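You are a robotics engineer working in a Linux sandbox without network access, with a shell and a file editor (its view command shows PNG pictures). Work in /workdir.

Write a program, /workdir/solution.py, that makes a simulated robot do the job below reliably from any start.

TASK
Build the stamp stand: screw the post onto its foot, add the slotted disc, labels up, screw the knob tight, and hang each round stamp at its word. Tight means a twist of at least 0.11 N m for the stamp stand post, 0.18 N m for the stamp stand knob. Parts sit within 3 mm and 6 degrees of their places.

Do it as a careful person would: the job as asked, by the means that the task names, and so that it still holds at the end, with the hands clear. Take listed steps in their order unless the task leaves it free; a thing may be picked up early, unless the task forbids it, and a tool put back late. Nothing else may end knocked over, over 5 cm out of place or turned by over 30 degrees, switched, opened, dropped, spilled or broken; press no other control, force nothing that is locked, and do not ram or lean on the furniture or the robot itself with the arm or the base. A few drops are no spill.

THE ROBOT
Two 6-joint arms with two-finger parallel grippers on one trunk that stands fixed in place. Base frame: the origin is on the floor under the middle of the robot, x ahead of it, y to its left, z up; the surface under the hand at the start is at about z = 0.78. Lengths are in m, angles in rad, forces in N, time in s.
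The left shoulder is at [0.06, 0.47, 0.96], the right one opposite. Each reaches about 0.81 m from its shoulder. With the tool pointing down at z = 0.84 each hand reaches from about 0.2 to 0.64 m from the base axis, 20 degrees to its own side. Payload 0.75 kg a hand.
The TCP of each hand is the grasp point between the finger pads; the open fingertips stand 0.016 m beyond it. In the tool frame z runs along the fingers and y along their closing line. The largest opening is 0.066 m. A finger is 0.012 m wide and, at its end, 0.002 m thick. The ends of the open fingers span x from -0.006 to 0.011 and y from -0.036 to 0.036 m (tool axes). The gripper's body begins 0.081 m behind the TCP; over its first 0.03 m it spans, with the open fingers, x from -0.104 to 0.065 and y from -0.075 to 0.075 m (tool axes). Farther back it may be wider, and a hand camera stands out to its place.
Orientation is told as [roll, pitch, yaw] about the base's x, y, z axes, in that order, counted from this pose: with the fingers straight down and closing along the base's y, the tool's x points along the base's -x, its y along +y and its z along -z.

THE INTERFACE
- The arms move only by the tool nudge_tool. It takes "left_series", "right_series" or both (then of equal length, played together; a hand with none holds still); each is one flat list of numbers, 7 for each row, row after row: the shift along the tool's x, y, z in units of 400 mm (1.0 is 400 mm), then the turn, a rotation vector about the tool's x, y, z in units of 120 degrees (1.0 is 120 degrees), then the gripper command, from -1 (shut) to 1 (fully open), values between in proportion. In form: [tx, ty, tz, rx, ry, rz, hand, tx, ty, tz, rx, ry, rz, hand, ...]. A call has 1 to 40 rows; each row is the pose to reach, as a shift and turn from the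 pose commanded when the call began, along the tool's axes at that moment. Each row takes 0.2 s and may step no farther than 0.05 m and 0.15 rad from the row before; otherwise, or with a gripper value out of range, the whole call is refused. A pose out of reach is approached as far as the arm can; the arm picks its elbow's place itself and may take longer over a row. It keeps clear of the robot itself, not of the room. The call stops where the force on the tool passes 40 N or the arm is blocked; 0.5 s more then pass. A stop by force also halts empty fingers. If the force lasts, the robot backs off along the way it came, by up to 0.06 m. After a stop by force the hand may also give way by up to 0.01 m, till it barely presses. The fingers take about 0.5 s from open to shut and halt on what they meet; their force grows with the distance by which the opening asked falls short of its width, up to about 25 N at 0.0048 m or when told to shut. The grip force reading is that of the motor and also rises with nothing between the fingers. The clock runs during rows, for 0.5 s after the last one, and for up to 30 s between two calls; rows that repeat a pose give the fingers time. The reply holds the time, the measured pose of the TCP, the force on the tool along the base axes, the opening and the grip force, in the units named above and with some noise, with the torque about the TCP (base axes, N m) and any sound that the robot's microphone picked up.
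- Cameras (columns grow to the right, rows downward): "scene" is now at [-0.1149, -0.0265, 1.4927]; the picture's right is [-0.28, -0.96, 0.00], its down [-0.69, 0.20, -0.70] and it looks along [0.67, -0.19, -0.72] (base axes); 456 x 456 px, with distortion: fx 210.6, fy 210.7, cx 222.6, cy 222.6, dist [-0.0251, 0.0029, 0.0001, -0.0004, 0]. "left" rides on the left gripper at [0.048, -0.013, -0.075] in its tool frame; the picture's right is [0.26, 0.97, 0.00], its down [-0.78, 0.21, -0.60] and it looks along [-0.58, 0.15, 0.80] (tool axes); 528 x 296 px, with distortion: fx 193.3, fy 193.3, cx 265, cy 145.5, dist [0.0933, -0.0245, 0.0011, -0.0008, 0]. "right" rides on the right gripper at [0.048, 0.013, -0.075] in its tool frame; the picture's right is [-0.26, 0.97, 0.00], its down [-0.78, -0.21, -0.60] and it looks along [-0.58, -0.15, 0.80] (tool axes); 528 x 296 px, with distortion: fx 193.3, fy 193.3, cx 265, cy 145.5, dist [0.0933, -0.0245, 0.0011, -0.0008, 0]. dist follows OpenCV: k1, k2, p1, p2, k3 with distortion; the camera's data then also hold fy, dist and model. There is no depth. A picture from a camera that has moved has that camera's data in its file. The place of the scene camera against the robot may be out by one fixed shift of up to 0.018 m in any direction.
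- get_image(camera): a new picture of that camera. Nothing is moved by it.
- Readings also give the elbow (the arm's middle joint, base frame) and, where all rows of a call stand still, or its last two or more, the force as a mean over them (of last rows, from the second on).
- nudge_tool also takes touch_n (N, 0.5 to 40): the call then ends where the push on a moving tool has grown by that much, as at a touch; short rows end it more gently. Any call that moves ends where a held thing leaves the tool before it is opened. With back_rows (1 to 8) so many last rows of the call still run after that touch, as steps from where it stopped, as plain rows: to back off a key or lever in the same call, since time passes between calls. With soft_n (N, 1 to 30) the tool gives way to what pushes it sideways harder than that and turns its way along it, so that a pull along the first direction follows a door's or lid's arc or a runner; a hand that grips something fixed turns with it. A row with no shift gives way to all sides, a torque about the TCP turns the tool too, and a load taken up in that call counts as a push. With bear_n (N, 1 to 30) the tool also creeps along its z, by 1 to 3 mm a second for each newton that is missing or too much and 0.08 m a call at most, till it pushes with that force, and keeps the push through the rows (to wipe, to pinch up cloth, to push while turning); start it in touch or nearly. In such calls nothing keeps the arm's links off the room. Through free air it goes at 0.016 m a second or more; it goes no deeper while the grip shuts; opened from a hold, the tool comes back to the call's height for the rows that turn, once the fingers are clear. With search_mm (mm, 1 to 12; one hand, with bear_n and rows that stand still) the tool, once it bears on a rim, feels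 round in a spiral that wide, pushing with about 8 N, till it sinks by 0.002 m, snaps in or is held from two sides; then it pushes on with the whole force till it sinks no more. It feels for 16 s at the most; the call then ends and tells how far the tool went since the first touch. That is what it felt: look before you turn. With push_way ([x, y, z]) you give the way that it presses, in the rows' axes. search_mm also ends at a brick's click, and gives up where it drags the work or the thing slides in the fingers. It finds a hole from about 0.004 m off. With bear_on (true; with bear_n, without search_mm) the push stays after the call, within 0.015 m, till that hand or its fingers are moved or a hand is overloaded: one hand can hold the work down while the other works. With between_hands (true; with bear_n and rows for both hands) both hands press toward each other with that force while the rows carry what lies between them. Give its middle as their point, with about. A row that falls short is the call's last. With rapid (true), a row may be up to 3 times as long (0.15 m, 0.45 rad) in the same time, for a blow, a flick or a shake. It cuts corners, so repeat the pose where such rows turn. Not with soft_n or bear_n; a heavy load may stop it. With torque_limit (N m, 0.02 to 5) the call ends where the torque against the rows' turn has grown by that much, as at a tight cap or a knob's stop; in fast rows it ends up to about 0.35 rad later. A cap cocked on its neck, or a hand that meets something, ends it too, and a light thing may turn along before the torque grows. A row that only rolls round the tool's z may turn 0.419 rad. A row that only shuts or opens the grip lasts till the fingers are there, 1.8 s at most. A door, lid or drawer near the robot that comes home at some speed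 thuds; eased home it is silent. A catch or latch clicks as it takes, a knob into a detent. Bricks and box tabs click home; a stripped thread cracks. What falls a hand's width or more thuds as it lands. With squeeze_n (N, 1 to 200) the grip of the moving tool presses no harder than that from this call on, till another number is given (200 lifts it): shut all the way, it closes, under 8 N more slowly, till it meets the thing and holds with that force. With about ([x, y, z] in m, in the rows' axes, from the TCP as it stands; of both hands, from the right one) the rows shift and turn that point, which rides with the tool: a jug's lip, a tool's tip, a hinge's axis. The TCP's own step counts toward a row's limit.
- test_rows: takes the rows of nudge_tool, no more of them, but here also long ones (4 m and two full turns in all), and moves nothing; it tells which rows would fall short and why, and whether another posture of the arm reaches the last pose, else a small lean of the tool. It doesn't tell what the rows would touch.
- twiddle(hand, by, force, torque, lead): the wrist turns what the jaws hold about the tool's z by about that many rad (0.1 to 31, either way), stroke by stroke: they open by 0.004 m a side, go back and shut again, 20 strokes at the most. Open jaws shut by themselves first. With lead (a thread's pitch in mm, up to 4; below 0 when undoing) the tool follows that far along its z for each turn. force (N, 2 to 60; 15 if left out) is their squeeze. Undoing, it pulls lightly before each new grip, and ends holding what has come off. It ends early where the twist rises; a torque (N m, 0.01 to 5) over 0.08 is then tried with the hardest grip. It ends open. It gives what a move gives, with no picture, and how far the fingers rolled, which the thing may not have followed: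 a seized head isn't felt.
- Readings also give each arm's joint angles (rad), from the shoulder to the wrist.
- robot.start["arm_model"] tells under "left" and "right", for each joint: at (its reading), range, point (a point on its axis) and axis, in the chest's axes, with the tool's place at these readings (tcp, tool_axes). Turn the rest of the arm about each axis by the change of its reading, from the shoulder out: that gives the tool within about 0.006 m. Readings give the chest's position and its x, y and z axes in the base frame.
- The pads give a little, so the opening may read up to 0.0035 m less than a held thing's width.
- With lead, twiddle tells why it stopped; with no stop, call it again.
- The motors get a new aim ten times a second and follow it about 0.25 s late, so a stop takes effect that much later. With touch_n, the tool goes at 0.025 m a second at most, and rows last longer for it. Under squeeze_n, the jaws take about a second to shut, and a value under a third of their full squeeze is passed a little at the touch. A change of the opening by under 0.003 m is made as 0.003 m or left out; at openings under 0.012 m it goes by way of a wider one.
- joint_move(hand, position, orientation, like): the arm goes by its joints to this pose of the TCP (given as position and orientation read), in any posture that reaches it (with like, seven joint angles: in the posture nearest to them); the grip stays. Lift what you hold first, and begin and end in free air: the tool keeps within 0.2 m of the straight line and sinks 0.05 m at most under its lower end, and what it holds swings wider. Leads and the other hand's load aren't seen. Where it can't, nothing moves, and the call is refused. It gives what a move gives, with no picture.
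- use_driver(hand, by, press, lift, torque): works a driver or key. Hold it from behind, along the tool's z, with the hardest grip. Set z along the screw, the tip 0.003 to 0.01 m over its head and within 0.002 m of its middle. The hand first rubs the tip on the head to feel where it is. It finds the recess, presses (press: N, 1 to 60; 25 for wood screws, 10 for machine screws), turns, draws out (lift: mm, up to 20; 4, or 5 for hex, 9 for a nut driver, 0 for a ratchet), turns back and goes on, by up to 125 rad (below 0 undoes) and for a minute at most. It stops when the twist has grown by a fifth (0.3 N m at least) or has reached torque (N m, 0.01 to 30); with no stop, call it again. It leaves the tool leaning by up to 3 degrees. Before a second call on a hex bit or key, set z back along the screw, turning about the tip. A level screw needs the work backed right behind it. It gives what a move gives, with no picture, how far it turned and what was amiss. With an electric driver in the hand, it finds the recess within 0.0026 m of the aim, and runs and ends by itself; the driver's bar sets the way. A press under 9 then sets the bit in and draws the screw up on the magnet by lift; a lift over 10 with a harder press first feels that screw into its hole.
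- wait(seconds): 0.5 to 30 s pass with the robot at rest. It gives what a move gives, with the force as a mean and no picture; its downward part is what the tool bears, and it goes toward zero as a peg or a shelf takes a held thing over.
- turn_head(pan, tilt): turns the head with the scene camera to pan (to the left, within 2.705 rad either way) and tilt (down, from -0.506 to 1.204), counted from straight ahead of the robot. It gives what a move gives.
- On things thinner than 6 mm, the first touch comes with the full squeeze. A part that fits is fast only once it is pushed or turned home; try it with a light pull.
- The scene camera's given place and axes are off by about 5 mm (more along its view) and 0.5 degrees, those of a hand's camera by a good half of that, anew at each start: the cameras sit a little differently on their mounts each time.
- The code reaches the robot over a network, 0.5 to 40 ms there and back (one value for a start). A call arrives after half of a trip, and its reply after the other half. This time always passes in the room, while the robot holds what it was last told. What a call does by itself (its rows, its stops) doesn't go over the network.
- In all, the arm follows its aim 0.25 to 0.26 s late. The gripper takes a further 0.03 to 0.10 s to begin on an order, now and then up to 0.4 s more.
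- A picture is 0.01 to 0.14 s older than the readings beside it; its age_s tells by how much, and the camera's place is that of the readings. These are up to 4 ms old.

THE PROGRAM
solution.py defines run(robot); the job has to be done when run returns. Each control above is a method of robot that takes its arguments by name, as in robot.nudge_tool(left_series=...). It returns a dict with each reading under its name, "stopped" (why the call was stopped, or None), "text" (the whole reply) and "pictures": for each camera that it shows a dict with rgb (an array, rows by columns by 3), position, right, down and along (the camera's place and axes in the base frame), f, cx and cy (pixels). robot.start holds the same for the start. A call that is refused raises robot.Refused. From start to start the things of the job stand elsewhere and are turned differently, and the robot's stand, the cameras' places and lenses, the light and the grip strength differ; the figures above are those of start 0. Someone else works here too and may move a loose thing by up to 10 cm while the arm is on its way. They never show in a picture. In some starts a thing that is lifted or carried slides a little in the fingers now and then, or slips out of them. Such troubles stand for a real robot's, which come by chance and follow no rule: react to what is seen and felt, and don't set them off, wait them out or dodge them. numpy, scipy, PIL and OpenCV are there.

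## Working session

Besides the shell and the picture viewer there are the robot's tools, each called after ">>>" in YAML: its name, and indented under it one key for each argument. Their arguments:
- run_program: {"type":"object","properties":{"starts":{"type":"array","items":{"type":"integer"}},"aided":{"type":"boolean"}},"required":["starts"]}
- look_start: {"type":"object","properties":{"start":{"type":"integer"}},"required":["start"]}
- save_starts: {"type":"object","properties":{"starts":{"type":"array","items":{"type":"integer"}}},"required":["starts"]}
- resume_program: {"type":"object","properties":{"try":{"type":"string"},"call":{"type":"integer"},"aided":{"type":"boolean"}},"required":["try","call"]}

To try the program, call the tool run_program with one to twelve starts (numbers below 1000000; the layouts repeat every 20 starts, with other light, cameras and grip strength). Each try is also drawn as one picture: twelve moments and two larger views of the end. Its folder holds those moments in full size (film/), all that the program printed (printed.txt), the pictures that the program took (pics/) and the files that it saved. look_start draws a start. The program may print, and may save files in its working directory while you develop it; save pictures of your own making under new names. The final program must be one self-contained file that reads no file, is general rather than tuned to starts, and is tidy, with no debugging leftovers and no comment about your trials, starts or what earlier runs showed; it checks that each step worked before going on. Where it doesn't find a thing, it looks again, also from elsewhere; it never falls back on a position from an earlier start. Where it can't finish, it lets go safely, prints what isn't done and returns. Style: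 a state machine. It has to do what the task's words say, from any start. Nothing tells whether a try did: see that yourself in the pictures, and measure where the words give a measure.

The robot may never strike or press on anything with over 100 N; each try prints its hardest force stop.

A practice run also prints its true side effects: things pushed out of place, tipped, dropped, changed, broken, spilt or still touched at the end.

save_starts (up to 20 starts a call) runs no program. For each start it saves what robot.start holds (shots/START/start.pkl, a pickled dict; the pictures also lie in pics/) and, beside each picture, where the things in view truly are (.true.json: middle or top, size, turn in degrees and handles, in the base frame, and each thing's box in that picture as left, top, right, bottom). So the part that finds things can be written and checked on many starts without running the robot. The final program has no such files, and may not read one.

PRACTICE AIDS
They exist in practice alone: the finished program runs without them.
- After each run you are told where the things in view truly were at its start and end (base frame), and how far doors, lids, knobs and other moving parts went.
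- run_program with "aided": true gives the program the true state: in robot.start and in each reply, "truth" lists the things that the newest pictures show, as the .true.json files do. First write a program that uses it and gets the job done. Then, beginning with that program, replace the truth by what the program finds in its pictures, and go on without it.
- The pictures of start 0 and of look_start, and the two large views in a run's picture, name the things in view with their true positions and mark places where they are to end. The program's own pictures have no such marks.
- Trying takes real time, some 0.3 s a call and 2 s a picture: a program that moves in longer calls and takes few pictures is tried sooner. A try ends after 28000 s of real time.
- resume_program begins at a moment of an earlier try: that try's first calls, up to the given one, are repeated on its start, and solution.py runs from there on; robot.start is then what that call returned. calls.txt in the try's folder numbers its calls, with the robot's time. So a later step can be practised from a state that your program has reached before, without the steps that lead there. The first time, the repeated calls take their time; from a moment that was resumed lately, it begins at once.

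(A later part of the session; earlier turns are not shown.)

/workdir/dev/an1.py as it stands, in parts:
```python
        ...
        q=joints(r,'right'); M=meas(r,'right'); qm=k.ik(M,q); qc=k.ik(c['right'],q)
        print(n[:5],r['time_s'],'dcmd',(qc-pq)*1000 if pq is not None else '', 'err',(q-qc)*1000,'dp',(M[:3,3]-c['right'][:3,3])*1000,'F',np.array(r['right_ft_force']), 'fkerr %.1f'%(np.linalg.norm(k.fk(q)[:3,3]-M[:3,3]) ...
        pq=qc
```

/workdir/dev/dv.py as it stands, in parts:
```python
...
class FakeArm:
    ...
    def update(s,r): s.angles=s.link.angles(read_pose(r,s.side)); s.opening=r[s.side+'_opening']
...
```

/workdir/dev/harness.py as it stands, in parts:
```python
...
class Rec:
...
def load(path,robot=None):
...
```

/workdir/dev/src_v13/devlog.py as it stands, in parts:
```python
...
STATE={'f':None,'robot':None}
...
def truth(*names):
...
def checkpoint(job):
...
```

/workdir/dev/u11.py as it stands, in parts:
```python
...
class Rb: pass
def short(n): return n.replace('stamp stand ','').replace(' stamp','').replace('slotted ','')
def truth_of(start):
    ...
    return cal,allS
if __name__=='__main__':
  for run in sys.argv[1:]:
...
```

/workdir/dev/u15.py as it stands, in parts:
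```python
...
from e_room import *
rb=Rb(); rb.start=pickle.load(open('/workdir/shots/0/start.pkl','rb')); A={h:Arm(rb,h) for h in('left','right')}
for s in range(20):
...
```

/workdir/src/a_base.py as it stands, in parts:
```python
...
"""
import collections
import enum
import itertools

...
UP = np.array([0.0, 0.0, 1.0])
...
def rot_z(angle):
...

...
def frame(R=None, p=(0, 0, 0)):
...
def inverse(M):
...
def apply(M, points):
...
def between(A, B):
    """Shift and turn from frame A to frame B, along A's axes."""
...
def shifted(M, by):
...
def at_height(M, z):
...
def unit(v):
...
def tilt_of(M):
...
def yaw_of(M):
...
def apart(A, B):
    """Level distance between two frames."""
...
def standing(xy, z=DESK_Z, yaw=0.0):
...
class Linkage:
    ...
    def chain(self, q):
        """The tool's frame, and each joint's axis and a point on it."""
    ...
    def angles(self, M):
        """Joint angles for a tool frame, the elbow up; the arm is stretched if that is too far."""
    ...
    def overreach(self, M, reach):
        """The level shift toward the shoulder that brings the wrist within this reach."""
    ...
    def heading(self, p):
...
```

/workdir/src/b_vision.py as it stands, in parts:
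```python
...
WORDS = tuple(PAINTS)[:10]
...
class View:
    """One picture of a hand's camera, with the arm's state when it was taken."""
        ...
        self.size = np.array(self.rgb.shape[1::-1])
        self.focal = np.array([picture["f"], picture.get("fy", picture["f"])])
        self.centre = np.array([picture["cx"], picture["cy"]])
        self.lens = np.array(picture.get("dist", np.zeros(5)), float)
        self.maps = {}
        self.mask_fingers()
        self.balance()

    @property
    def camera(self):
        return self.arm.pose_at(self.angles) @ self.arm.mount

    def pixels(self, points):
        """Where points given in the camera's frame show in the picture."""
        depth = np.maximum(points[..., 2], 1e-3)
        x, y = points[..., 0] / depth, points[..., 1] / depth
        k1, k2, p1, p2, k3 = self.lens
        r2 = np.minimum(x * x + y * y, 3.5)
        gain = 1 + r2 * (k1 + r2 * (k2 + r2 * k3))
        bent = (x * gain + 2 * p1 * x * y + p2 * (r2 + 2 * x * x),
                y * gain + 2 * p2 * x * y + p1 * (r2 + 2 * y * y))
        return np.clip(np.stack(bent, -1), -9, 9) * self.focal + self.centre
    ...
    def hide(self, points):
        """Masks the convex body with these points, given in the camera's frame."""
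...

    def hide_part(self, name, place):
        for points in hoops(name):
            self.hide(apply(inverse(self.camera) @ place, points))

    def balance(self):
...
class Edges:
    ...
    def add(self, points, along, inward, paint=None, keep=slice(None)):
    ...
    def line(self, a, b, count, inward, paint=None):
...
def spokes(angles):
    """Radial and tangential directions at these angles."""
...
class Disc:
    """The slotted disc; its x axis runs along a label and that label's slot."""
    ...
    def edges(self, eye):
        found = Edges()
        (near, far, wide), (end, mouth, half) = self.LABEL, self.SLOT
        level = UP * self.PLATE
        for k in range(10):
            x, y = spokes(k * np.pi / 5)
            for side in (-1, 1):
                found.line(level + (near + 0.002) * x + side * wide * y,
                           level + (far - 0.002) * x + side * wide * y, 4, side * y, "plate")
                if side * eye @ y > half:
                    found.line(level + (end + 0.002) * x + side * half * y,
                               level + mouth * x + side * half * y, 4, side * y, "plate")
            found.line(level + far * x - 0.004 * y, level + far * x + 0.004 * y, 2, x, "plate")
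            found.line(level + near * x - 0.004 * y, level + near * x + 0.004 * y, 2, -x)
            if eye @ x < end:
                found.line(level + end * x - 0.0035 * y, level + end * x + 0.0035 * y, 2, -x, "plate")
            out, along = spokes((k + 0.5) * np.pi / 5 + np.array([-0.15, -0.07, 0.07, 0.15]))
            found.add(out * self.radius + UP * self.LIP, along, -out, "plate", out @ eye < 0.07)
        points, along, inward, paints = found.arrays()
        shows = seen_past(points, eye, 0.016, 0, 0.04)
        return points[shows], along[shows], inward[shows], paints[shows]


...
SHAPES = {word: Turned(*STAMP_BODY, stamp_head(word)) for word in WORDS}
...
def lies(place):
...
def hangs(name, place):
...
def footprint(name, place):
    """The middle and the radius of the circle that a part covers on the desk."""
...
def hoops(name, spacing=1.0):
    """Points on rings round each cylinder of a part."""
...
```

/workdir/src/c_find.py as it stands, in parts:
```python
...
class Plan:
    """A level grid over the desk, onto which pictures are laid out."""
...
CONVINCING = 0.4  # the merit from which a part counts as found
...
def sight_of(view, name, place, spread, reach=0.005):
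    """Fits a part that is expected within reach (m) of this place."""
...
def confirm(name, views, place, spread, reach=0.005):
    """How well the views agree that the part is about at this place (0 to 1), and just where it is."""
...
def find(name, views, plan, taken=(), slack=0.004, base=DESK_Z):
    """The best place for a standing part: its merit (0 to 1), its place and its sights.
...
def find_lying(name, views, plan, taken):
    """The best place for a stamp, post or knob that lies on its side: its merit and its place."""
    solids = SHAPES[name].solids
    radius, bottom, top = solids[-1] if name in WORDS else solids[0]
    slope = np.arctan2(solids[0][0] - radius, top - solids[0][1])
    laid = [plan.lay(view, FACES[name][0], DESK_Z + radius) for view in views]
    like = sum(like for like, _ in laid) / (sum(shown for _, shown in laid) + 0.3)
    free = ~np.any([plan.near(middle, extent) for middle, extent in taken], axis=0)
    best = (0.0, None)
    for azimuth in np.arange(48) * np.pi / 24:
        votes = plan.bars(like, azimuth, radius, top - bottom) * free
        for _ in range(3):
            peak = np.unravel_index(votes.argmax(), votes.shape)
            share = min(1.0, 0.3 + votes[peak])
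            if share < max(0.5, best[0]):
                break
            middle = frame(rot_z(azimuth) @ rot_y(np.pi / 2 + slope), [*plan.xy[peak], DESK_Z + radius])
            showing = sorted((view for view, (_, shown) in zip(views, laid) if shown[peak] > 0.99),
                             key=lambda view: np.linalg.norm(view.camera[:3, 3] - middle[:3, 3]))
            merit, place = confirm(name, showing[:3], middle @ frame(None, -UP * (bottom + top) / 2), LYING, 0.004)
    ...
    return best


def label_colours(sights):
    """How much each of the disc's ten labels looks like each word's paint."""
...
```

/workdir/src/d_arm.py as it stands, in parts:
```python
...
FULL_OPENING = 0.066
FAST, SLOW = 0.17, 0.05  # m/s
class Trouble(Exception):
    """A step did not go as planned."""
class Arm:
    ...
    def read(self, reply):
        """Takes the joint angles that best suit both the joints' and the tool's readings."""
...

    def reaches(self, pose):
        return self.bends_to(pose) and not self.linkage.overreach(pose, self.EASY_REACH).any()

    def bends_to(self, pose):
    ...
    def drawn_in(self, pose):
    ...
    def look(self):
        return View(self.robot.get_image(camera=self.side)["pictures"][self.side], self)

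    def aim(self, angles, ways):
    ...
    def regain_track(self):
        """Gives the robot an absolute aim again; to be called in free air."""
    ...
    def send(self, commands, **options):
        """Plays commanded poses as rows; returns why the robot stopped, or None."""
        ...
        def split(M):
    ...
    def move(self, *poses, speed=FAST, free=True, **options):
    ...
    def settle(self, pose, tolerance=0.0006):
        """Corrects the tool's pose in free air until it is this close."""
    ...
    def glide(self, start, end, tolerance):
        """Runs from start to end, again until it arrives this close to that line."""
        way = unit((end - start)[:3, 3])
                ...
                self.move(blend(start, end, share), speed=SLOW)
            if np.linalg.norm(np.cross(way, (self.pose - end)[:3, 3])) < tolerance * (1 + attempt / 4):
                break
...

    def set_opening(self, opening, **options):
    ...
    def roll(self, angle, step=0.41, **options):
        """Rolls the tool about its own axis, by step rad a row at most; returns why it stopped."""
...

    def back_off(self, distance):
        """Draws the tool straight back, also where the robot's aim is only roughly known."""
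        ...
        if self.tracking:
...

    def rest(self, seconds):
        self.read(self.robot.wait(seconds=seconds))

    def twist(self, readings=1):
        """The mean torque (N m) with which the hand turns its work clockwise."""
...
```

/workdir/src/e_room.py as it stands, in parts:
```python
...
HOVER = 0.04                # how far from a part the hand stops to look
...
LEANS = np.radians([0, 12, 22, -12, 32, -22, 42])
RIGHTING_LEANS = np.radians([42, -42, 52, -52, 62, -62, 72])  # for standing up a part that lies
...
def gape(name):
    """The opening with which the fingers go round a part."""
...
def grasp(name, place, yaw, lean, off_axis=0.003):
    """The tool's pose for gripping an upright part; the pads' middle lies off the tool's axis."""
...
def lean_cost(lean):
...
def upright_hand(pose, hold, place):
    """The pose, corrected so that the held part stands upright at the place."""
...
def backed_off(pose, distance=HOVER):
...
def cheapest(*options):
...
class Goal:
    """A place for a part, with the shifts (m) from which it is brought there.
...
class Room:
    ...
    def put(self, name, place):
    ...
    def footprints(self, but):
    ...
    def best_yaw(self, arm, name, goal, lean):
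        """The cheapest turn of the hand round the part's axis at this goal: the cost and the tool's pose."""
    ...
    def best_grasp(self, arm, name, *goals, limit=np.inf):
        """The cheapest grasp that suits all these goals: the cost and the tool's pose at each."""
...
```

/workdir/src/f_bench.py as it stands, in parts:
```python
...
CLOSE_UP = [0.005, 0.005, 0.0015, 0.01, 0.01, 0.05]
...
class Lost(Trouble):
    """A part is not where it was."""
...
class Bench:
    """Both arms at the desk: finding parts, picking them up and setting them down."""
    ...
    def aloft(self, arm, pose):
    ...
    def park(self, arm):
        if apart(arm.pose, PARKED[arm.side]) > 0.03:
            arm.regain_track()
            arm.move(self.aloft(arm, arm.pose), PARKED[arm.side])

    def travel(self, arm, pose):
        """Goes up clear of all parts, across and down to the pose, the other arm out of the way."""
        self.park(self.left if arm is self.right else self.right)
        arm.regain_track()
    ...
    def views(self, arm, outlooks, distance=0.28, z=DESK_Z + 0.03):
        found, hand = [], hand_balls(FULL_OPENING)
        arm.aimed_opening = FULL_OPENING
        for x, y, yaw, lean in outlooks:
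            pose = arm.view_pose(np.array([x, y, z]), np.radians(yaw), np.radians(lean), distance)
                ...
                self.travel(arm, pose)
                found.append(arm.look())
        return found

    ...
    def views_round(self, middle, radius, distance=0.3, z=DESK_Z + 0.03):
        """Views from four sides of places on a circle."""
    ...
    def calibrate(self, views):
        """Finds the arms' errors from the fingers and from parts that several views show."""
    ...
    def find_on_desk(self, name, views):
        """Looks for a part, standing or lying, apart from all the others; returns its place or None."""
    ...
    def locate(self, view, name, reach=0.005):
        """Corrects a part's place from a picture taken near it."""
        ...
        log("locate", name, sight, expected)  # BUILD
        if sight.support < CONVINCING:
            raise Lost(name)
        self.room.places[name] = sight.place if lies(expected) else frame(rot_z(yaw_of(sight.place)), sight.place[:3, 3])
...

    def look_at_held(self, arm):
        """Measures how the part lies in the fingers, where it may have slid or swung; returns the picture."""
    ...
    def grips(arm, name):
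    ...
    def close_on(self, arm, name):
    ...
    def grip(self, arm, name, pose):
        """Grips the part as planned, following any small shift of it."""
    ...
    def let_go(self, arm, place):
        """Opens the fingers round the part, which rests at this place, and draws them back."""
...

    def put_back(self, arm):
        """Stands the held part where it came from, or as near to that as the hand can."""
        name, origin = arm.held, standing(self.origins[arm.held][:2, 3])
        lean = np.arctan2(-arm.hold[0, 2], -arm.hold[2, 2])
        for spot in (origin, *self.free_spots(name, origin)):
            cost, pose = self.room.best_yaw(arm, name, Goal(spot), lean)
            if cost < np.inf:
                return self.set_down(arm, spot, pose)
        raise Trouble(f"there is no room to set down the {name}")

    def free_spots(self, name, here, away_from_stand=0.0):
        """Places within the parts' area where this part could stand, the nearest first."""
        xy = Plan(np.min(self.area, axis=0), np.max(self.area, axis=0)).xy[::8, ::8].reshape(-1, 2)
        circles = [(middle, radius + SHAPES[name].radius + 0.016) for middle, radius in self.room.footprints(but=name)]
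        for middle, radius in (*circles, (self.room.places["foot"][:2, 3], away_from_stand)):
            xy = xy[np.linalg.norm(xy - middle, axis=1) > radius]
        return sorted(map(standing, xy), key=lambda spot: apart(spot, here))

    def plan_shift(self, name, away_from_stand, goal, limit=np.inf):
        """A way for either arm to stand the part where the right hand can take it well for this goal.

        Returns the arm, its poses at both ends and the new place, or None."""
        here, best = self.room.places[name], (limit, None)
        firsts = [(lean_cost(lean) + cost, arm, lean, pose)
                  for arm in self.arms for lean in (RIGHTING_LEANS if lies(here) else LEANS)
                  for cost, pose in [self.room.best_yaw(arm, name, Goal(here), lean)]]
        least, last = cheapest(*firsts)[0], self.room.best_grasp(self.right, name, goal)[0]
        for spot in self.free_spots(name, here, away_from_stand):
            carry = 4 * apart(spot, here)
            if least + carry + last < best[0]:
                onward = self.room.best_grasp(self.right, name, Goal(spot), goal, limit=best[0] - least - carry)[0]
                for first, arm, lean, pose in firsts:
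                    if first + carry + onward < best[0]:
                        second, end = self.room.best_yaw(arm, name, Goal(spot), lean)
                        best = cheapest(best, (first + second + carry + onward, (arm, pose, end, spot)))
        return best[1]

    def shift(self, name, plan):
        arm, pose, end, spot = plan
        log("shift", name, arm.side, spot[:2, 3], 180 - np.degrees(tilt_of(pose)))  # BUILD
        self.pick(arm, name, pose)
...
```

```bash
cd /workdir/src; cat > g_job.py <<'EOF'
from f_bench import *  # BUILD
# ---------------------------------------------------------------- the job

# What a part sits on, and three heights: of its seat over that part's base, of the stud's tip over
# the seat, and of the place over the seat where the part rests before it is screwed down.
Seat = collections.namedtuple("Seat", "base height stud rest")
SEATS = {"post": Seat("foot", 0.0225, 0.0118, 0.0048), "disc": Seat("post", 0.084, 0.032, 0.0),
         "knob": Seat("disc", 0.02, 0.012, 0.007)}
TIGHT = {"post": (0.11, 0.19), "knob": (0.18, 0.26)}  # the twist asked, and the twist aimed at (N m)
ROLL_LIMIT = 2.7                  # of the wrist, either way
NECK_AT, HEAD_AT = 0.0675, 0.051  # a hung stamp's distance from the post, and its head's underside
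ENTRY, LIFTED = 0.0355, 0.022     # a stamp goes into its slot from this far out, and this much raised
STAND_REACH = 0.135               # stamps that stand nearer to the post can be in the way
EASY = 2.5                        # the cost of a grasp that is not worth improving
PATIENCE = 6                      # failures after which a part is given up


class State(enum.Enum):
    SURVEY = enum.auto()
    PLACE_POST = enum.auto()
    SCREW_POST = enum.auto()
    PLACE_DISC = enum.auto()
    PLACE_KNOB = enum.auto()
    SCREW_KNOB = enum.auto()
    READ_LABELS = enum.auto()
    HANG_STAMP = enum.auto()
    CHECK = enum.auto()
    RECOVER = enum.auto()
    SEARCH = enum.auto()
    FINISH = enum.auto()
    END = enum.auto()


class Job:
    """The state machine. Each step records what it has achieved, and the next state follows from that."""

    def __init__(self, robot):
        self.robot = robot
        self.bench = Bench(robot)
        self.room, self.arms, self.arm = self.bench.room, self.bench.arms, self.bench.right
        self.places = self.room.places
        self.mounted, self.tight = set(), set()
        self.missing = set()  # parts to look for; the foot stands for the whole stand
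        self.slots = {}       # the turn of each word's slot from the disc's x axis
        self.labels_read = self.checked = False
        self.part, self.trouble, self.failures = "foot", None, collections.Counter()
        self.state = State.SURVEY

    def run(self):
        steps = {
            State.SURVEY: self.survey,
            State.PLACE_POST: lambda: self.place("post"),
            State.SCREW_POST: lambda: self.screw("post"),
            State.PLACE_DISC: lambda: self.place("disc"),
            State.PLACE_KNOB: lambda: self.place("knob"),
            State.SCREW_KNOB: lambda: self.screw("knob"),
            State.READ_LABELS: self.read_labels,
            State.HANG_STAMP: self.hang_next,
            State.CHECK: self.check,
            State.RECOVER: self.recover,
            State.SEARCH: self.search,
            State.FINISH: self.finish,
        }
        while self.state is not State.END:
            checkpoint(self)  # BUILD
            try:
                steps[self.state]()
                self.state = self.next_state()
            except (Trouble, self.robot.Refused) as trouble:
                print(f"{self.state.name}: {trouble}")
                log("TROUBLE", trouble)  # BUILD
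                self.state = self.state_after(trouble)
        self.report()

    def next_state(self):
        """The first step that is still to do."""
        if self.state is State.FINISH:
            return State.END
        for state, due in ((State.FINISH, any(map(self.given_up, ("foot", *SEATS)))),
                           (State.SURVEY, not self.places),
                           (State.SEARCH, self.sought()),
                           (State.PLACE_POST, "post" not in self.mounted),
                           (State.SCREW_POST, "post" not in self.tight),
                           (State.PLACE_DISC, "disc" not in self.mounted),
                           (State.PLACE_KNOB, "knob" not in self.mounted),
                           (State.SCREW_KNOB, "knob" not in self.tight),
                           (State.READ_LABELS, not self.labels_read),
                           (State.HANG_STAMP, self.loose_stamps()),
                           (State.CHECK, not self.checked)):
            if due:
                return state
        return State.FINISH

    def state_after(self, trouble):
        """Notes a failure and what it puts in doubt."""
        if self.state is State.FINISH:
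            return State.END
        self.trouble = trouble
        self.failures[self.part] += 1
        lost = trouble.name if isinstance(trouble, Lost) else "foot"
        self.missing |= {lost} if lost in WORDS else {lost, "foot"}
        return State.FINISH if self.state is State.RECOVER and self.given_up(self.part) else State.RECOVER

    def given_up(self, name):
        return self.failures[name] >= PATIENCE

    def sought(self):
        return [name for name in ("foot", *SEATS, *WORDS) if name in self.missing and not self.given_up(name)]

    def loose_stamps(self):
        return [word for word in WORDS if word not in self.mounted and not self.given_up(word)]

    def report(self):
        undone = [f"the {name} is not in its place" for name in (*SEATS, *WORDS) if name not in self.mounted]
        undone += [f"the {name} is not tight" for name in TIGHT if name not in self.tight]
        undone += [] if undone or self.checked else ["the last check"]
        print("Not done: " + "; ".join(undone) + "." if undone else "The stamp stand is built.")

    # ------------------------------------------------------------ where things belong

    def seat(self, name, raised=0.0):
        if name in WORDS:
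            slot = self.places["disc"] @ frame(rot_z(self.slots[name]))
            return slot @ frame(None, (NECK_AT, 0, Disc.PLATE - HEAD_AT + raised))
        return shifted(self.places[SEATS[name].base], (SEATS[name].height + raised) * UP)

    def goal(self, name):
        seat = self.seat(name)
        if name in WORDS:
            return Goal(seat, (ENTRY * seat[:3, 0] + LIFTED * UP, LIFTED * UP), ("disc",), yaw_of(seat))
        return Goal(seat, ((SEATS[name].stud + 0.015) * UP,), ("foot", "post", "disc"))

    def centre_stand(self, place):
        """Notes that the stand's axis runs through this place."""
        for name in {"foot"} | self.mounted - set(WORDS):
            self.places[name] = shifted(self.places[name], (place - self.places[name])[:3, 3] * [1, 1, 0])
        for word in self.mounted & set(WORDS):
            self.places[word] = self.seat(word)

    def locate_stand(self, view, name):
        """Corrects the place of the whole stand from one of its parts."""
        for other in self.mounted - {name}:
            view.hide_part(other, self.places[other], above=self.places[name][2, 3] + SHAPES[name].height / 2)
        self.centre_stand(self.bench.locate(view, name))

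    # ------------------------------------------------------------ getting a part into the hand

    def direct_grasp(self, name, limit=np.inf):
        return self.room.best_grasp(self.arm, name, Goal(self.places[name]), self.goal(name), limit=limit)

    def shift_aside(self, name, limit=np.inf, keep_off=()):
        """Stands the part where the right hand can take it well; tells whether there was such a place."""
        if name in WORDS:
            keep_off = (*keep_off, (self.places["foot"][:2, 3], STAND_REACH))
        goals = [self.goal(name)] if name == self.part else []
        return self.bench.shift(name, goals, keep_off, limit)

    def make_room(self, name):
        """Moves away the nearest stamp that stands close to this part, if there is one."""
        middle, radius = footprint(name, self.places[name])
        distances = {word: np.linalg.norm(self.places[word][:2, 3] - middle)
                     for word in self.loose_stamps() if word != name}
        return any(self.shift_aside(word, keep_off=[(middle, radius + 0.12)])
                   for word in sorted(distances, key=distances.get) if distances[word] < radius + 0.12)

    def take(self, name):
        """Gets the part into the right hand; returns the hand's pose for putting it in its place."""
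        self.part = name
        if self.arm.held == name:
            cost, pose = self.room.best_yaw(self.arm, name, self.goal(name), self.arm.lean)
            if cost < np.inf:
                return pose
        if self.arm.held:
            self.bench.put_back(self.arm)
        for _ in range(5):
            cost, poses = self.direct_grasp(name)
            log("take", name, cost, poses and 180 - np.degrees(tilt_of(poses[0])))  # BUILD
            if cost > EASY and self.shift_aside(name, cost - 1.5):
                cost, poses = self.direct_grasp(name)
            if poses:
                self.bench.pick(self.arm, name, poses[0])
                return poses[1]
            if not self.make_room(name):
                break
        raise Trouble(f"there is no way to take the {name}")

    # ------------------------------------------------------------ building the stand

    def survey(self):
        self.bench.calibrate(self.bench.survey())
        if "foot" not in self.places or len(self.places) < 6:
            self.places.clear()
            raise Trouble("too few of the parts show")
        self.missing = set(SHAPES) - set(self.places)

    def place(self, name):
        """Slides a part onto its stud, trying round about the first aim where it does not go on."""
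        arm, (base, _, stud, rest) = self.arm, SEATS[name]
        pose = self.take(name)

        def hand(raised):
            return shifted(upright_hand(pose, arm.hold, self.seat(name, raised)), offset)

        def press_to(raised):
            """Lowers the part toward this height over its seat; returns how far it stays short."""
            arm.move(hand(raised), speed=SLOW / 2, free=False)
            log("short", (arm.pose - hand(raised))[:3, 3] * 1000, arm.reply["right_ft_force"], truth(name, base))  # BUILD
            return (arm.pose - hand(raised))[2, 3]
        for offset in (0 * UP, *(0.0012 * spokes(np.array([0, 2, 4]) * np.pi / 3 + self.failures[name])[0])):
            self.bench.travel(arm, hand(stud + 0.01))
            view = self.bench.look_at_held(arm)
            if name != "disc":
                self.locate_stand(view, base)
            arm.glide(hand(stud + 0.01), hand(stud + 0.002), 0.0007)
            log("over", name, truth(name, base))  # BUILD
            if press_to(stud - 0.005) < 0.0022:
                break
        else:
            raise Trouble(f"the {name} does not go onto the stud")
        if not 0.0015 < press_to(rest - 0.0045) < 0.008:
            raise Trouble(f"the {name} does not come to rest on the stud")
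        arm.send([shifted(arm.command, 0.0035 * UP)])
        self.bench.let_go(arm, self.seat(name, rest))
        found = self.bench.locate(arm.look(), name)
        log("placed", truth(name, base))  # BUILD
        if apart(found, self.seat(name)) > 0.005 or (found - self.seat(name, rest))[2, 3] > 0.0035:
            raise Lost(name)
        self.mounted.add(name)
        self.tight.discard(name)

    def grip_to_turn(self, name, roll):
        """Grips the part on the tool's axis, the wrist rolled this far, and bears down on the stand."""
        arm = self.arm

        def hand():
            place = self.places[name]
            return grasp(name, place, arm.linkage.heading(place[:3, 3]) - roll, 0.0, off_axis=0.0)
        if not arm.bends_to(hand()) or arm.linkage.overreach(hand(), arm.FULL_REACH).any():
            raise Trouble("the stand is out of reach")
        arm.aimed_opening = gape(name)
        arm.regain_track()
        if np.linalg.norm((arm.pose - hand())[:3, 3]) < 0.01:
            arm.roll(roll - arm.angles[5])
        else:
            self.bench.travel(arm, backed_off(hand()))
            self.locate_stand(arm.look(), name)
        arm.move(hand(), speed=SLOW)
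        self.locate_stand(arm.look(), name)
        arm.settle(hand(), 0.001)
        self.bench.close_on(arm, name)
        arm.send([shifted(arm.command, -0.004 * UP)])

    def gap(self, name):
        return (self.places[name] - self.seat(name))[2, 3]

    def run_down(self, name):
        """One long stroke, slower near the seat; tells whether the twist rose."""
        step = 0.41 if self.gap(name) > 0.002 else 0.2
        stopped = self.arm.roll(ROLL_LIMIT - self.arm.angles[5], step, torque_limit=0.1)
        log("stroke", step, bool(stopped), self.arm.angles[5], self.arm.twist(), self.arm.reply["right_ft_force"], truth(name, "foot", "disc"))  # BUILD
        return bool(stopped)

    def tighten(self, name):
        """Turns on in short steps till the twist is high enough, or stays low; returns the twists."""
        (asked, aim), twists = TIGHT[name], []
        while len(twists) < 4 or len(twists) < 16 and max(twists[-4:]) > 0.07:
            self.arm.roll(0.12)
            twists.append(self.arm.twist(3))
            log("tighten", twists[-1], truth(name, "foot", "disc"))  # BUILD
            if min(twists[-2:]) > asked + 0.02 and (twists[-1] > aim or min(twists[-4:]) > asked + 0.02 and len(twists) > 3):
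                self.tight.add(name)
                break
        return twists

    def screw(self, name):
        """Runs the part down in long strokes, then tightens it."""
        arm, self.part, seated = self.arm, name, False
        for _ in range(14):
            self.grip_to_turn(name, -1.5 if seated else -ROLL_LIMIT)
            seated = self.tighten(name)[-1] > 0.07 if seated else self.run_down(name)
            arm.send([shifted(arm.command, 0.003 * UP)])
            arm.set_opening(gape(name))
            if name in self.tight:
                break
        else:
            raise Trouble(f"the {name} does not come tight")
        arm.back_off(HOVER)
        view = arm.look()
        self.locate_stand(view, name)
        self.locate_stand(view, SEATS[name].base)
        log("gap", self.gap(name) * 1000, truth(name, "foot", "disc"))  # BUILD
        if self.gap(name) > 0.003:
            self.tight.remove(name)
            raise Trouble(f"the {name} is not down on its seat")

    # ------------------------------------------------------------ hanging the stamps

    def views_of_disc(self):
        self.part = "disc"
        return self.bench.views_round(self.places["disc"][:3, 3], 0.0, 0.2, self.places["disc"][2, 3])

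    def read_labels(self):
        """Matches the labels to the stamps by their colours."""
        sights = []
        for view in self.views_of_disc():
            self.locate_stand(view, "disc")
            sights.append(sight_of(view, "disc", self.places["disc"], CLOSE_UP, 0.002))
        likeness = label_colours(sights)
        labels, words = linear_sum_assignment(-likeness)
        log("labels", [WORDS[k] for k in words], likeness[labels, words])  # BUILD
        if np.sort(likeness[labels, words])[1] < 0.15:
            raise Trouble("the labels are not clear")
        self.slots = {WORDS[word]: label * np.pi / 5 for label, word in zip(labels, words)}
        self.centre_stand(self.places["disc"])
        self.labels_read = True

    def hang_next(self):
        """Hangs the nearest stamp that is easy to take, or else the nearest."""
        self.checked = False
        words = sorted(self.loose_stamps(), key=lambda word: (self.failures[word], self.distance(word)))
        begun = (word for word in words if word == self.arm.held or hangs(word, self.places[word]))
        easy = (word for word in words if self.direct_grasp(word, EASY)[1])
        self.part = word = next(itertools.chain(begun, easy, words))
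        if word == self.arm.held or not hangs(word, self.places[word]):
            self.thread_in(word)
        else:
            self.grip_hanging(word)
        for attempt in range(3):
            if attempt:
                self.grip_hanging(word)
            if self.seat_stamp(word):
                return self.mounted.add(word)
        raise Trouble(f"the {word} stamp does not stay at the end of its slot")

    def distance(self, word):
        return apart(self.places[word], self.places["foot"]) if word in self.places else 0.0

    def hand_at_slot(self, pose, out, raised):
        """The pose, turned as the given one, that holds the stamp this far out from its seat and raised."""
        seat = self.seat(self.arm.held, raised)
        return upright_hand(pose, self.arm.hold, shifted(seat, out * seat[:3, 0]))

    def thread_in(self, word):
        """Takes the stamp and slides its neck into its slot."""
        pose = self.take(word)
        self.bench.travel(self.arm, self.hand_at_slot(pose, ENTRY, LIFTED))
        self.locate_stand(self.bench.look_at_held(self.arm), "disc")
        entry, mouth, end = (self.hand_at_slot(pose, out, LIFTED) for out in (ENTRY, 0.0235, 0.0))
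        self.arm.glide(entry, mouth, 0.001)
        self.arm.move(end, speed=SLOW / 2, free=False)
        log("in", between(self.seat(word), self.arm.pose @ self.arm.hold)[:3] * 1000, truth(word, "disc"))  # BUILD

    def grip_hanging(self, word):
        goal = Goal(self.places[word], touching=("disc",), facing=yaw_of(self.seat(word)))
        cost, poses = self.room.best_grasp(self.arm, word, goal)
        if not poses:
            raise Trouble(f"there is no way to take the hanging {word} stamp")
        self.bench.grip(self.arm, word, poses[0])

    def seat_stamp(self, word):
        """Lowers the held stamp at the end of its slot and lets go; tells whether it hangs well."""
        arm = self.arm
        arm.move(*(self.hand_at_slot(arm.pose, -0.0015, raised) for raised in (0.003, -0.001)),
                 speed=SLOW / 2, free=False)
        self.bench.let_go(arm, self.seat(word))
        view = arm.look()
        found = self.bench.locate(view, word)
        view.hide_part(word, found, above=self.places["disc"][2, 3])
        self.locate_stand(view, "disc")
        miss = between(self.seat(word), found)[:3]
        log("hung", word, miss * 1000, truth(word, "disc"))  # BUILD
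        return miss[0] < 0.0018 and np.linalg.norm(miss) < 0.0035

    def check(self):
        """Looks at the finished stand from all sides."""
        views = self.views_of_disc()
        for name in sorted(self.mounted - {"post"}):
            merit, found = confirm(name, views, self.places[name], CLOSE_UP)
            log("check", name, merit, between(self.places[name], found)[:3] * 1000)  # BUILD
            if merit < 0.3 or apart(found, self.places[name]) > 0.005:
                self.part = name
                raise Lost(name)
        self.checked = True

    # ------------------------------------------------------------ when something has gone wrong

    def recover(self):
        """Raises the hands, and empties them unless it is only the stand that has to be found again."""
        only_stand = isinstance(self.trouble, Lost) and self.trouble.name in ("foot", "disc")
        for arm in self.arms:
            self.withdraw(arm)
            if arm.held and (arm.held == "disc" or not only_stand):
                self.bench.put_back(arm)
                self.withdraw(arm)

    def withdraw(self, arm):
        """Takes the hand up clear of all parts, noting the loss of what it held."""
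        arm.rest(1.0)
        if arm.held:
            arm.set_opening(0.0)
            if not self.bench.grips(arm, arm.held):
                self.places[arm.held] = standing(arm.pose[:2, 3])
                self.missing.add(arm.held)
                arm.held = None
        if arm.held in WORDS and "disc" in self.mounted:
            stamp = arm.pose @ arm.hold
            out = (stamp - self.places["disc"])[:3, 3] * [1, 1, 0]
            if stamp[2, 3] < self.places["disc"][2, 3] and np.linalg.norm(out) < NECK_AT + ENTRY - 0.004:
                arm.push(unit(out) * (NECK_AT + ENTRY) - out)
        if not arm.held and arm.aimed_opening == 0:
            arm.set_opening(min(arm.opening + 0.012, FULL_OPENING))
        if self.bench.aloft(arm, arm.pose)[2, 3] > arm.pose[2, 3] + 0.002:
            arm.back_off(HOVER)
            arm.regain_track()
            arm.move(self.bench.aloft(arm, arm.pose))

    def search(self):
        """Looks for a missing part: round where it was, then farther round, then all over the desk."""
        self.part = name = self.sought()[0]
        middle = self.places.get(name, self.places["foot"])[:3, 3]
        views = []
        for radius in (0.0, 0.12, None):
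            views += self.bench.survey() if radius is None else self.bench.views_round(middle, radius)
            if self.find_stand(views) if name == "foot" else self.find_part(name, views):
                return self.missing.remove(name)
        print(f"The {name} is nowhere to be seen.")
        self.failures[name] = PATIENCE

    def find_stand(self, views):
        """Finds the stand by the disc on its top, or by its foot."""
        self.labels_read = False
        if "post" in self.tight:
            merit, place, _ = find("disc", views, Plan(), base=self.seat("disc")[2, 3])
            log("stand by disc", merit, place is not None and place[:3, 3], truth("disc"))  # BUILD
            if merit > CONVINCING:
                self.places["disc"] = place
                self.mounted.add("disc")
                self.missing.discard("disc")
                self.centre_stand(place)
                return True
        merit, place, _ = find("foot", views, Plan())
        log("stand by foot", merit, place is not None and place[:3, 3], truth("foot"))  # BUILD
        if merit > CONVINCING:
            self.missing |= self.mounted - {"post"}
            self.centre_stand(place)
        return merit > CONVINCING

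    def find_part(self, name, views):
        """Finds a part on the stand or on the desk. A stamp on the stand is left to be seated again."""
        self.mounted.discard(name)
        if self.slots if name in WORDS else name == "post" or SEATS[name].base in self.mounted:
            way = np.array([0.012, 0, 0] if name in WORDS else [0, 0, SEATS[name].rest])
            merit, place = max((confirm(name, views, self.seat(name) @ frame(None, way * share), CLOSE_UP)
                                for share in (0, 0.5, 1)), key=lambda option: option[0])
            log("on stand", name, merit, truth(name))  # BUILD
            if merit > CONVINCING + 0.1:
                self.places[name] = standing(place[:2, 3], place[2, 3], yaw_of(place))
                self.mounted |= {name} - set(WORDS)
                return True
        place = self.bench.find_on_desk(name, views)
        if place is not None:
            self.places[name] = place
        return place is not None

    def finish(self):
        for arm in self.arms:
            self.withdraw(arm)
            if arm.held:
                self.bench.put_back(arm)
        for arm in self.arms:
            self.bench.park(arm)


def run(robot):
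    Job(robot).run()
EOF
python3 - <<'EOF'
s=open('c_find.py').read()
s=s.replace("top - solids[0][1])","top - solids[0][2])")
open('c_find.py','w').write(s)

s=open('b_vision.py').read()
s=s.replace('''    def hide_part(self, name, place):
        for points in hoops(name):
            self.hide(apply(inverse(self.camera) @ place, points))
''','''    def hide_part(self, name, place, above=0.0):
        """Masks those of a part's cylinders that reach above this height."""
        for points in hoops(name):
            if apply(place, points)[:, 2].max() > above:
                self.hide(apply(inverse(self.camera) @ place, points))
''')
old=s[s.index("                if side * eye @ y > half:"):s.index("            found.line(level + far * x - 0.004")]
new='''                slant = (side * eye @ y - half) / eye[2]
                if slant > -0.15:
                    edge = level * (slant > 0) + side * half * y
                    found.line(edge + (end + 0.002) * x, edge + mouth * x, 5, side * y, "plate")
'''
s=s.replace(old,new)
open('b_vision.py','w').write(s)

s=open('d_arm.py').read()
s=s.replace('''    def reaches(self, pose):''','''    @property
    def lean(self):
        """The hand's lean while the held part is upright."""
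        return np.arctan2(-self.hold[0, 2], -self.hold[2, 2])

    def reaches(self, pose):''')
s=s.replace('''        return View(self.robot.get_image(camera=self.side)["pictures"][self.side], self)
''','''        return View(self.robot.get_image(camera=self.side)["pictures"][self.side], self)
''')
s=s.replace("np.cross(way, (self.pose - end)[:3, 3]))","np.cross(way, (self.pose - end)[:3, 3] * [1, 1, 0]))")
s=s.replace('"""Runs from start to end, again until it arrives this close to that line."""','"""Runs from start to end, again until it arrives no more than this to the side."""')
old=s[s.index("    def back_off(self"):s.index("    def rest(self")]
new='''    def push(self, step):
        """Shifts the tool by a short step, also where the robot's aim is only roughly known."""
        goal = shifted(self.pose, step)
        if self.tracking:
            self.move(goal, speed=SLOW * 1.5)
        else:
            step = self.drawn_in(goal)[:3, 3] - self.pose[:3, 3]
            self.send([shifted(self.command, step * share) for share in (0.15, 0.4, 0.7, 1, 1)])

    def back_off(self, distance):
        self.push(-distance * self.pose[:3, 2])

'''
s=s.replace(old,new)
open('d_arm.py','w').write(s)

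s=open('f_bench.py').read()
s=s.replace('''        arm.aimed_opening = FULL_OPENING
        for x, y''','''        arm.aimed_opening = 0.0 if arm.held else FULL_OPENING
        for x, y''')
s=s.replace('''                found.append(arm.look())
''','''                found.append(self.look_at_held(arm) if arm.held else arm.look())
''')
s=s.replace('''        arm.regain_track()
        arm.move(self.aloft(arm, arm.pose), self.aloft(arm, pose), pose)
''','''        arm.regain_track()
        if apart(arm.pose, pose) < 0.005 and arm.miss(at_height(pose, arm.pose[2, 3])) < 0.008:
            arm.move(pose, speed=SLOW)
        else:
            arm.move(self.aloft(arm, arm.pose), self.aloft(arm, pose), pose)
''')
s=s.replace('''        if sight.support < CONVINCING:
            raise Lost(name)''','''        if sight.count and sight.support < CONVINCING:
            raise Lost(name)''')
old=s[s.index("    def put_back(self"):]
new='''    def put_back(self, arm):
        """Stands the held part where it came from, or as near to that as the hand can."""
        name, origin = arm.held, standing(self.origins[arm.held][:2, 3])
        for spot in (origin, *self.free_spots(name, origin)):
            cost, pose = self.room.best_yaw(arm, name, Goal(spot), arm.lean)
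            if cost < np.inf:
                return self.set_down(arm, spot, pose)
        raise Trouble(f"there is no room to set down the {name}")

    def free_spots(self, name, here, keep_off=()):
        """Places within the parts' area, but outside these circles, where the part could stand; the nearest first."""
        xy = Plan(np.min(self.area, axis=0), np.max(self.area, axis=0)).xy[::8, ::8].reshape(-1, 2)
        others = [(middle, radius + SHAPES[name].radius + 0.016) for middle, radius in self.room.footprints(but=name)]
        for middle, radius in (*others, *keep_off):
            xy = xy[np.linalg.norm(xy - middle, axis=1) > radius]
        return sorted(map(standing, xy), key=lambda spot: apart(spot, here))

    def plan_shift(self, name, goals, keep_off, limit):
        """A way for either arm to stand the part where the right hand can take it well for these goals.

        Returns the arm, its poses at both ends and the new place, or None."""
        here, best = self.room.places[name], (limit, None)
        firsts = [(lean_cost(lean) + cost, arm, lean, pose)
                  for arm in self.arms for lean in (RIGHTING_LEANS if lies(here) else LEANS)
                  for cost, pose in [self.room.best_yaw(arm, name, Goal(here), lean)]]
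        least = cheapest(*firsts)[0] + (self.room.best_grasp(self.right, name, *goals)[0] if goals else 0.0)
        for spot in self.free_spots(name, here, keep_off):
            carry = 4 * apart(spot, here)
            if least + carry < best[0]:
                limit = best[0] - cheapest(*firsts)[0] - carry
                onward = self.room.best_grasp(self.right, name, Goal(spot), *goals, limit=limit)[0]
                for first, arm, lean, pose in firsts:
                    if first + carry + onward < best[0]:
                        second, end = self.room.best_yaw(arm, name, Goal(spot), lean)
                        best = cheapest(best, (first + second + carry + onward, (arm, pose, end, spot)))
        return best[1]

    def shift(self, name, goals, keep_off, limit):
        """Carries out the best such way; tells whether there was one."""
        plan = self.plan_shift(name, goals, keep_off, limit)
        if plan:
            arm, pose, end, spot = plan
            log("shift", name, arm.side, spot[:2, 3], 180 - np.degrees(tilt_of(pose)))  # BUILD
            self.pick(arm, name, pose)
            self.set_down(arm, spot, end)
        return bool(plan)
'''
s=s.replace(old,new)
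open('f_bench.py','w').write(s)
EOF
cd ../dev; cat > u18.py <<'EOF'
from u11 import *
from g_job import *
rb=Rb(); rb.start=pickle.load(open('/workdir/shots/0/start.pkl','rb'))
def setup(s):
    t=truth_of(s); job=Job(rb)
    for n in SHAPES: job.room.put(n,standing(t[n])); job.bench.area.append(t[n])
    return job
def fake(job,out):
    R=job.room; b=job.bench
    def pick(arm,name,pose): out.append('%s%s%d'%('L:'*(arm.side=='left'),name[:3],round(180-np.degrees(tilt_of(pose)))))
    def set_down(arm,spot,pose): R.places[job.part if out[-1].split(':')[-1][:3]==job.part[:3] and 0 else fake.last]=spot; out[-1]='{%s}'%out[-1]
    def pick2(arm,name,pose): fake.last=name; pick(arm,name,pose)
    def hang(w): job.take(w); R.places[w]=job.seat(w); job.mounted.add(w)
    b.pick,b.set_down,job.thread_in,job.seat_stamp=pick2,set_down,hang,lambda w:True
    return hang
def dry(s,yaw):
    job=setup(s); R=job.room; out=[]; hang=fake(job,out)
    try:
        for n in SEATS: hang(n)
        R.places['disc']=R.places['disc']@frame(rot_z(yaw)); job.slots={w:k*np.pi/5 for k,w in enumerate(WORDS)}
        for i in range(20):
            if job.loose_stamps(): job.hang_next()
    except Trouble as e: out.append('!!! '+str(e))
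    return out
if __name__=='__main__':
  for s in range(int(sys.argv[1]),20,2):
    t0=time.time(); print(s,*dry(s,s*1.7+float(sys.argv[2])),'%.0fs'%(time.time()-t0),flush=True)
EOF
(python3 u18.py 0 1 > /tmp/a.txt 2>&1 &  python3 u18.py 1 1 > /tmp/b.txt 2>&1; wait); sort -n /tmp/a.txt /tmp/b.txt
```

```text
0 pos32 dis0 {L:kno0} kno32 voi22 rus12 sen0 dra0 fin0 pos0 cop0 due12 aud0 cre12 6s
1 pos22 dis0 {L:kno0} kno0 sen12 rus12 fin0 dra12 voi0 pos0 cop12 due0 aud0 cre0 2s
2 {L:pos12} pos0 dis0 kno32 fin0 rus12 due0 cop12 voi0 dra0 pos0 aud0 cre22 sen42 2s
3 pos22 dis0 {L:kno0} kno0 voi0 dra0 aud0 sen0 cop0 rus0 pos0 due12 fin0 cre22 4s
4 {L:pos12} pos0 dis0 {L:kno0} kno0 dra0 pos0 fin12 sen12 voi0 cop0 rus0 cre12 aud12 due42 5s
5 {L:pos12} pos0 dis0 kno0 fin0 pos12 sen12 dra0 cop0 cre0 aud0 due12 rus22 !!! there is no way to take the void 6s
6 {L:pos0} pos0 dis0 {L:kno0} kno0 rus0 dra0 fin0 pos0 cop0 voi0 sen0 cre0 due22 aud12 7s
7 {L:pos0} pos0 dis0 kno22 sen0 dra0 cop0 fin0 voi12 rus22 pos0 cre0 aud32 {L:due12} due12 4s
8 pos12 dis0 {L:kno0} kno0 voi12 dra12 rus12 sen0 pos0 fin0 due0 cop0 aud0 cre22 3s
9 pos22 dis0 kno22 voi0 pos12 fin0 rus0 cop0 sen0 dra0 cre0 due12 aud12 1s
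10 pos32 dis0 kno12 dra0 rus0 cop0 sen0 pos0 voi0 cre0 fin0 due12 aud0 1s
11 pos12 dis0 kno22 rus22 fin12 due0 sen22 dra0 voi12 cop0 aud0 pos0 cre12 1s
12 pos0 dis0 {L:kno0} kno0 rus0 dra12 voi0 pos0 cop0 sen12 cre0 fin0 due22 aud12 5s
13 pos22 dis0 kno32 due0 rus0 dra0 fin0 cop0 voi0 pos0 cre0 sen12 aud0 1s
14 pos22 dis0 kno0 dra22 pos12 rus0 voi0 cop0 fin0 cre0 sen0 due0 aud0 1s
15 pos12 dis0 {L:kno0} kno12 voi12 due12 dra0 rus0 pos0 cop0 sen0 fin0 cre12 aud12 5s
16 {L:pos0} pos0 dis0 kno22 cop12 fin12 dra22 voi0 rus0 cre12 aud22 pos0 due32 {L:sen22} sen0 4s
17 {L:pos0} pos0 dis0 {L:kno0} kno0 voi0 rus0 cop0 dra0 fin0 sen12 pos0 aud0 cre22 due12 4s
18 pos32 dis0 {L:kno0} kno0 due0 rus12 dra0 voi0 sen22 cop0 pos0 cre12 fin0 aud22 6s
19 pos22 dis0 {L:kno0} kno0 cre0 pos0 fin0 sen0 cop0 due22 rus0 aud12 voi22 dra12 20s
```

```bash
cd /workdir/src; python3 - <<'EOF'
s=open('g_job.py').read()
s=s.replace('State.PLACE_DISC: lambda: self.place("disc"),','State.PLACE_DISC: self.place_disc,')
old=s[s.index("    def shift_aside(self"):s.index("    def make_room(self")]
new='''    def shift_aside(self, name, goals=(), keep_off=(), limit=np.inf):
        """Stands the part where the right hand can take it well; tells whether there was such a place."""
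        if name in WORDS:
            keep_off = (*keep_off, (self.places["foot"][:2, 3], STAND_REACH))
        return self.bench.shift(name, goals, keep_off, limit)

'''
s=s.replace(old,new)
s=s.replace("self.shift_aside(name, cost - 1.5)","self.shift_aside(name, [self.goal(name)], limit=cost - 1.5)")
s=s.replace('''    def place(self, name):''','''    def in_the_way(self, word):
        """Whether the stamp would be hard to take with the disc above it."""
        if self.distance(word) > STAND_REACH:
            return False
        room = copy.deepcopy(self.room)
        room.places["disc"] = self.seat("disc")
        return not room.best_grasp(self.arm, word, Goal(self.places[word]), limit=1.6)[1]

    def place_disc(self):
        self.part = "disc"
        for word in filter(self.in_the_way, self.loose_stamps()):
            self.shift_aside(word)
        self.place("disc")

    def place(self, name):''')
s=s.replace("easy = (word for word in words if self.direct_grasp(word, EASY)[1])","easy = (word for word in words if self.distance(word) < STAND_REACH and not self.failures[word]\n                or self.direct_grasp(word, EASY)[1])")
s=s.replace('"""Hangs the nearest stamp that is easy to take, or else the nearest."""','"""Hangs a stamp: first those close to the stand, then those that are easy to take."""')
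open('g_job.py','w').write(s)
s=open('a_base.py').read()
s=s.replace("import collections\n","import collections\nimport copy\n")
open('a_base.py','w').write(s)
s=open('../dev/u18.py').read()
s=s.replace("for n in SEATS: hang(n)","hang('post'); job.place=hang; job.place_disc(); hang('knob')")
s=s.replace("R.places[job.part if out[-1].split(':')[-1][:3]==job.part[:3] and 0 else fake.last]","R.places[fake.last]")
open('../dev/u18.py','w').write(s)
EOF
cd ../dev; for k in 1 2.2; do (python3 u18.py 0 $k > /tmp/a.txt 2>&1 &  python3 u18.py 1 $k > /tmp/b.txt 2>&1; wait); sort -n /tmp/a.txt /tmp/b.txt | grep -E '\{[a-z]|!!!|Error|42'; echo; done
```

```text
2 {L:pos12} pos0 dis0 kno32 fin0 rus12 due0 cop12 voi0 dra0 pos0 aud0 cre22 sen42 2s
4 {L:pos12} pos0 dis0 {L:kno0} kno0 dra0 pos0 fin12 sen12 voi0 cop0 rus0 cre12 aud12 due42 6s
5 {L:pos12} pos0 {voi0} {rus0} dis0 kno0 fin0 pos12 sen12 rus0 voi0 dra0 cop0 cre0 aud0 due12 2s
14 pos22 {dra0} dis0 kno0 pos0 rus0 voi0 cop0 dra0 fin0 cre0 sen0 due0 aud0 1s
16 {L:pos0} pos0 {sen12} dis0 kno22 cop12 fin12 dra22 voi0 rus0 cre12 aud22 pos0 due32 {L:sen22} sen0 4s
19 pos22 {voi0} dis0 {L:kno0} kno0 dra0 cre0 voi12 pos0 fin0 sen0 cop0 due22 rus0 aud12 16s

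4 {L:pos12} pos0 dis0 {L:kno0} kno0 dra12 pos0 fin0 sen12 voi0 cop0 rus0 cre12 aud12 due42 6s
5 {L:pos12} pos0 {voi0} {rus0} dis0 kno0 fin0 pos12 sen0 rus0 voi0 dra0 cop0 cre0 aud0 due12 2s
14 pos22 {dra0} dis0 kno0 pos0 rus0 voi0 cop0 dra0 fin0 cre0 sen0 due0 aud0 1s
16 {L:pos0} pos0 {sen12} dis0 kno22 cop22 fin0 dra0 voi0 rus0 cre12 aud12 pos12 due32 sen32 2s
19 pos22 {voi0} dis0 {L:kno0} kno0 dra0 cre12 voi0 pos0 fin0 sen0 cop0 due22 rus0 aud12 16s
```

```bash
cd /workdir; cat > dev/build.py <<'EOF'
import re,glob,sys
parts=[]
for f in sorted(glob.glob('/workdir/src/[a-g]_*.py')):
    parts.append(''.join(l for l in open(f) if not l.rstrip().endswith('# BUILD')).strip('\n'))
s='\n\n\n'.join(parts)+'\n'
s=re.sub(r'\n{4,}','\n\n\n',s); s=s.replace('linear_sum_assignment\n\n\nDESK_Z','linear_sum_assignment\n\nDESK_Z')
open(sys.argv[1] if len(sys.argv)>1 else '/workdir/dev/built.py','w').write(s); compile(s,'built','exec'); print(s.count('\n'),'lines; longest',max(map(len,s.split('\n'))))
EOF
python3 dev/build.py; python3 -m pyflakes dev/built.py 2>&1 | head; cat > dev/names.py <<'EOF'
import ast,builtins,sys
t=ast.parse(open('/workdir/dev/built.py').read())
defined=set(dir(builtins)); attrs=set(); used=set(); usedattr=set()
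for n in ast.walk(t):
    if isinstance(n,(ast.FunctionDef,ast.ClassDef)): defined.add(n.name); attrs.add(n.name)
    elif isinstance(n,ast.arg): defined.add(n.arg)
    elif isinstance(n,ast.alias): defined.add(n.asname or n.name)
    elif isinstance(n,ast.ExceptHandler) and n.name: defined.add(n.name)
    elif isinstance(n,ast.Name): (used if isinstance(n.ctx,ast.Load) else defined).add(n.id)
    elif isinstance(n,ast.Attribute): (usedattr if isinstance(n.ctx,ast.Load) else attrs).add(n.attr)
print('undefined',used-defined); print('unused',sorted((defined-set(dir(builtins))|attrs)-used-usedattr))
own={n.attr for n in ast.walk(t) if isinstance(n,ast.Attribute) and ast.unparse(n.value).split('.')[-1] in('self','arm','bench','room','view','sight','plan','goal')}
print('unknown attrs',own-attrs-defined)
EOF
python3 dev/names.py; cat > dev/full.py <<'EOF'
import sys; sys.path.insert(0,'/workdir/dev')
from harness import *
import devlog
from g_job import *
def run(robot):
    robot=Rec(robot); devlog.STATE.update(f=open('dev.txt','w'),robot=robot)
    job=Job(robot)
    try: job.run()
    except Exception: print(traceback.format_exc()[-600:])
EOF
cp dev/full.py solution.py
```

```text
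1942 lines; longest 125
python3.13: No module named pyflakes
undefined set()
unused ['HOLE', '_']
unknown attrs set()
```

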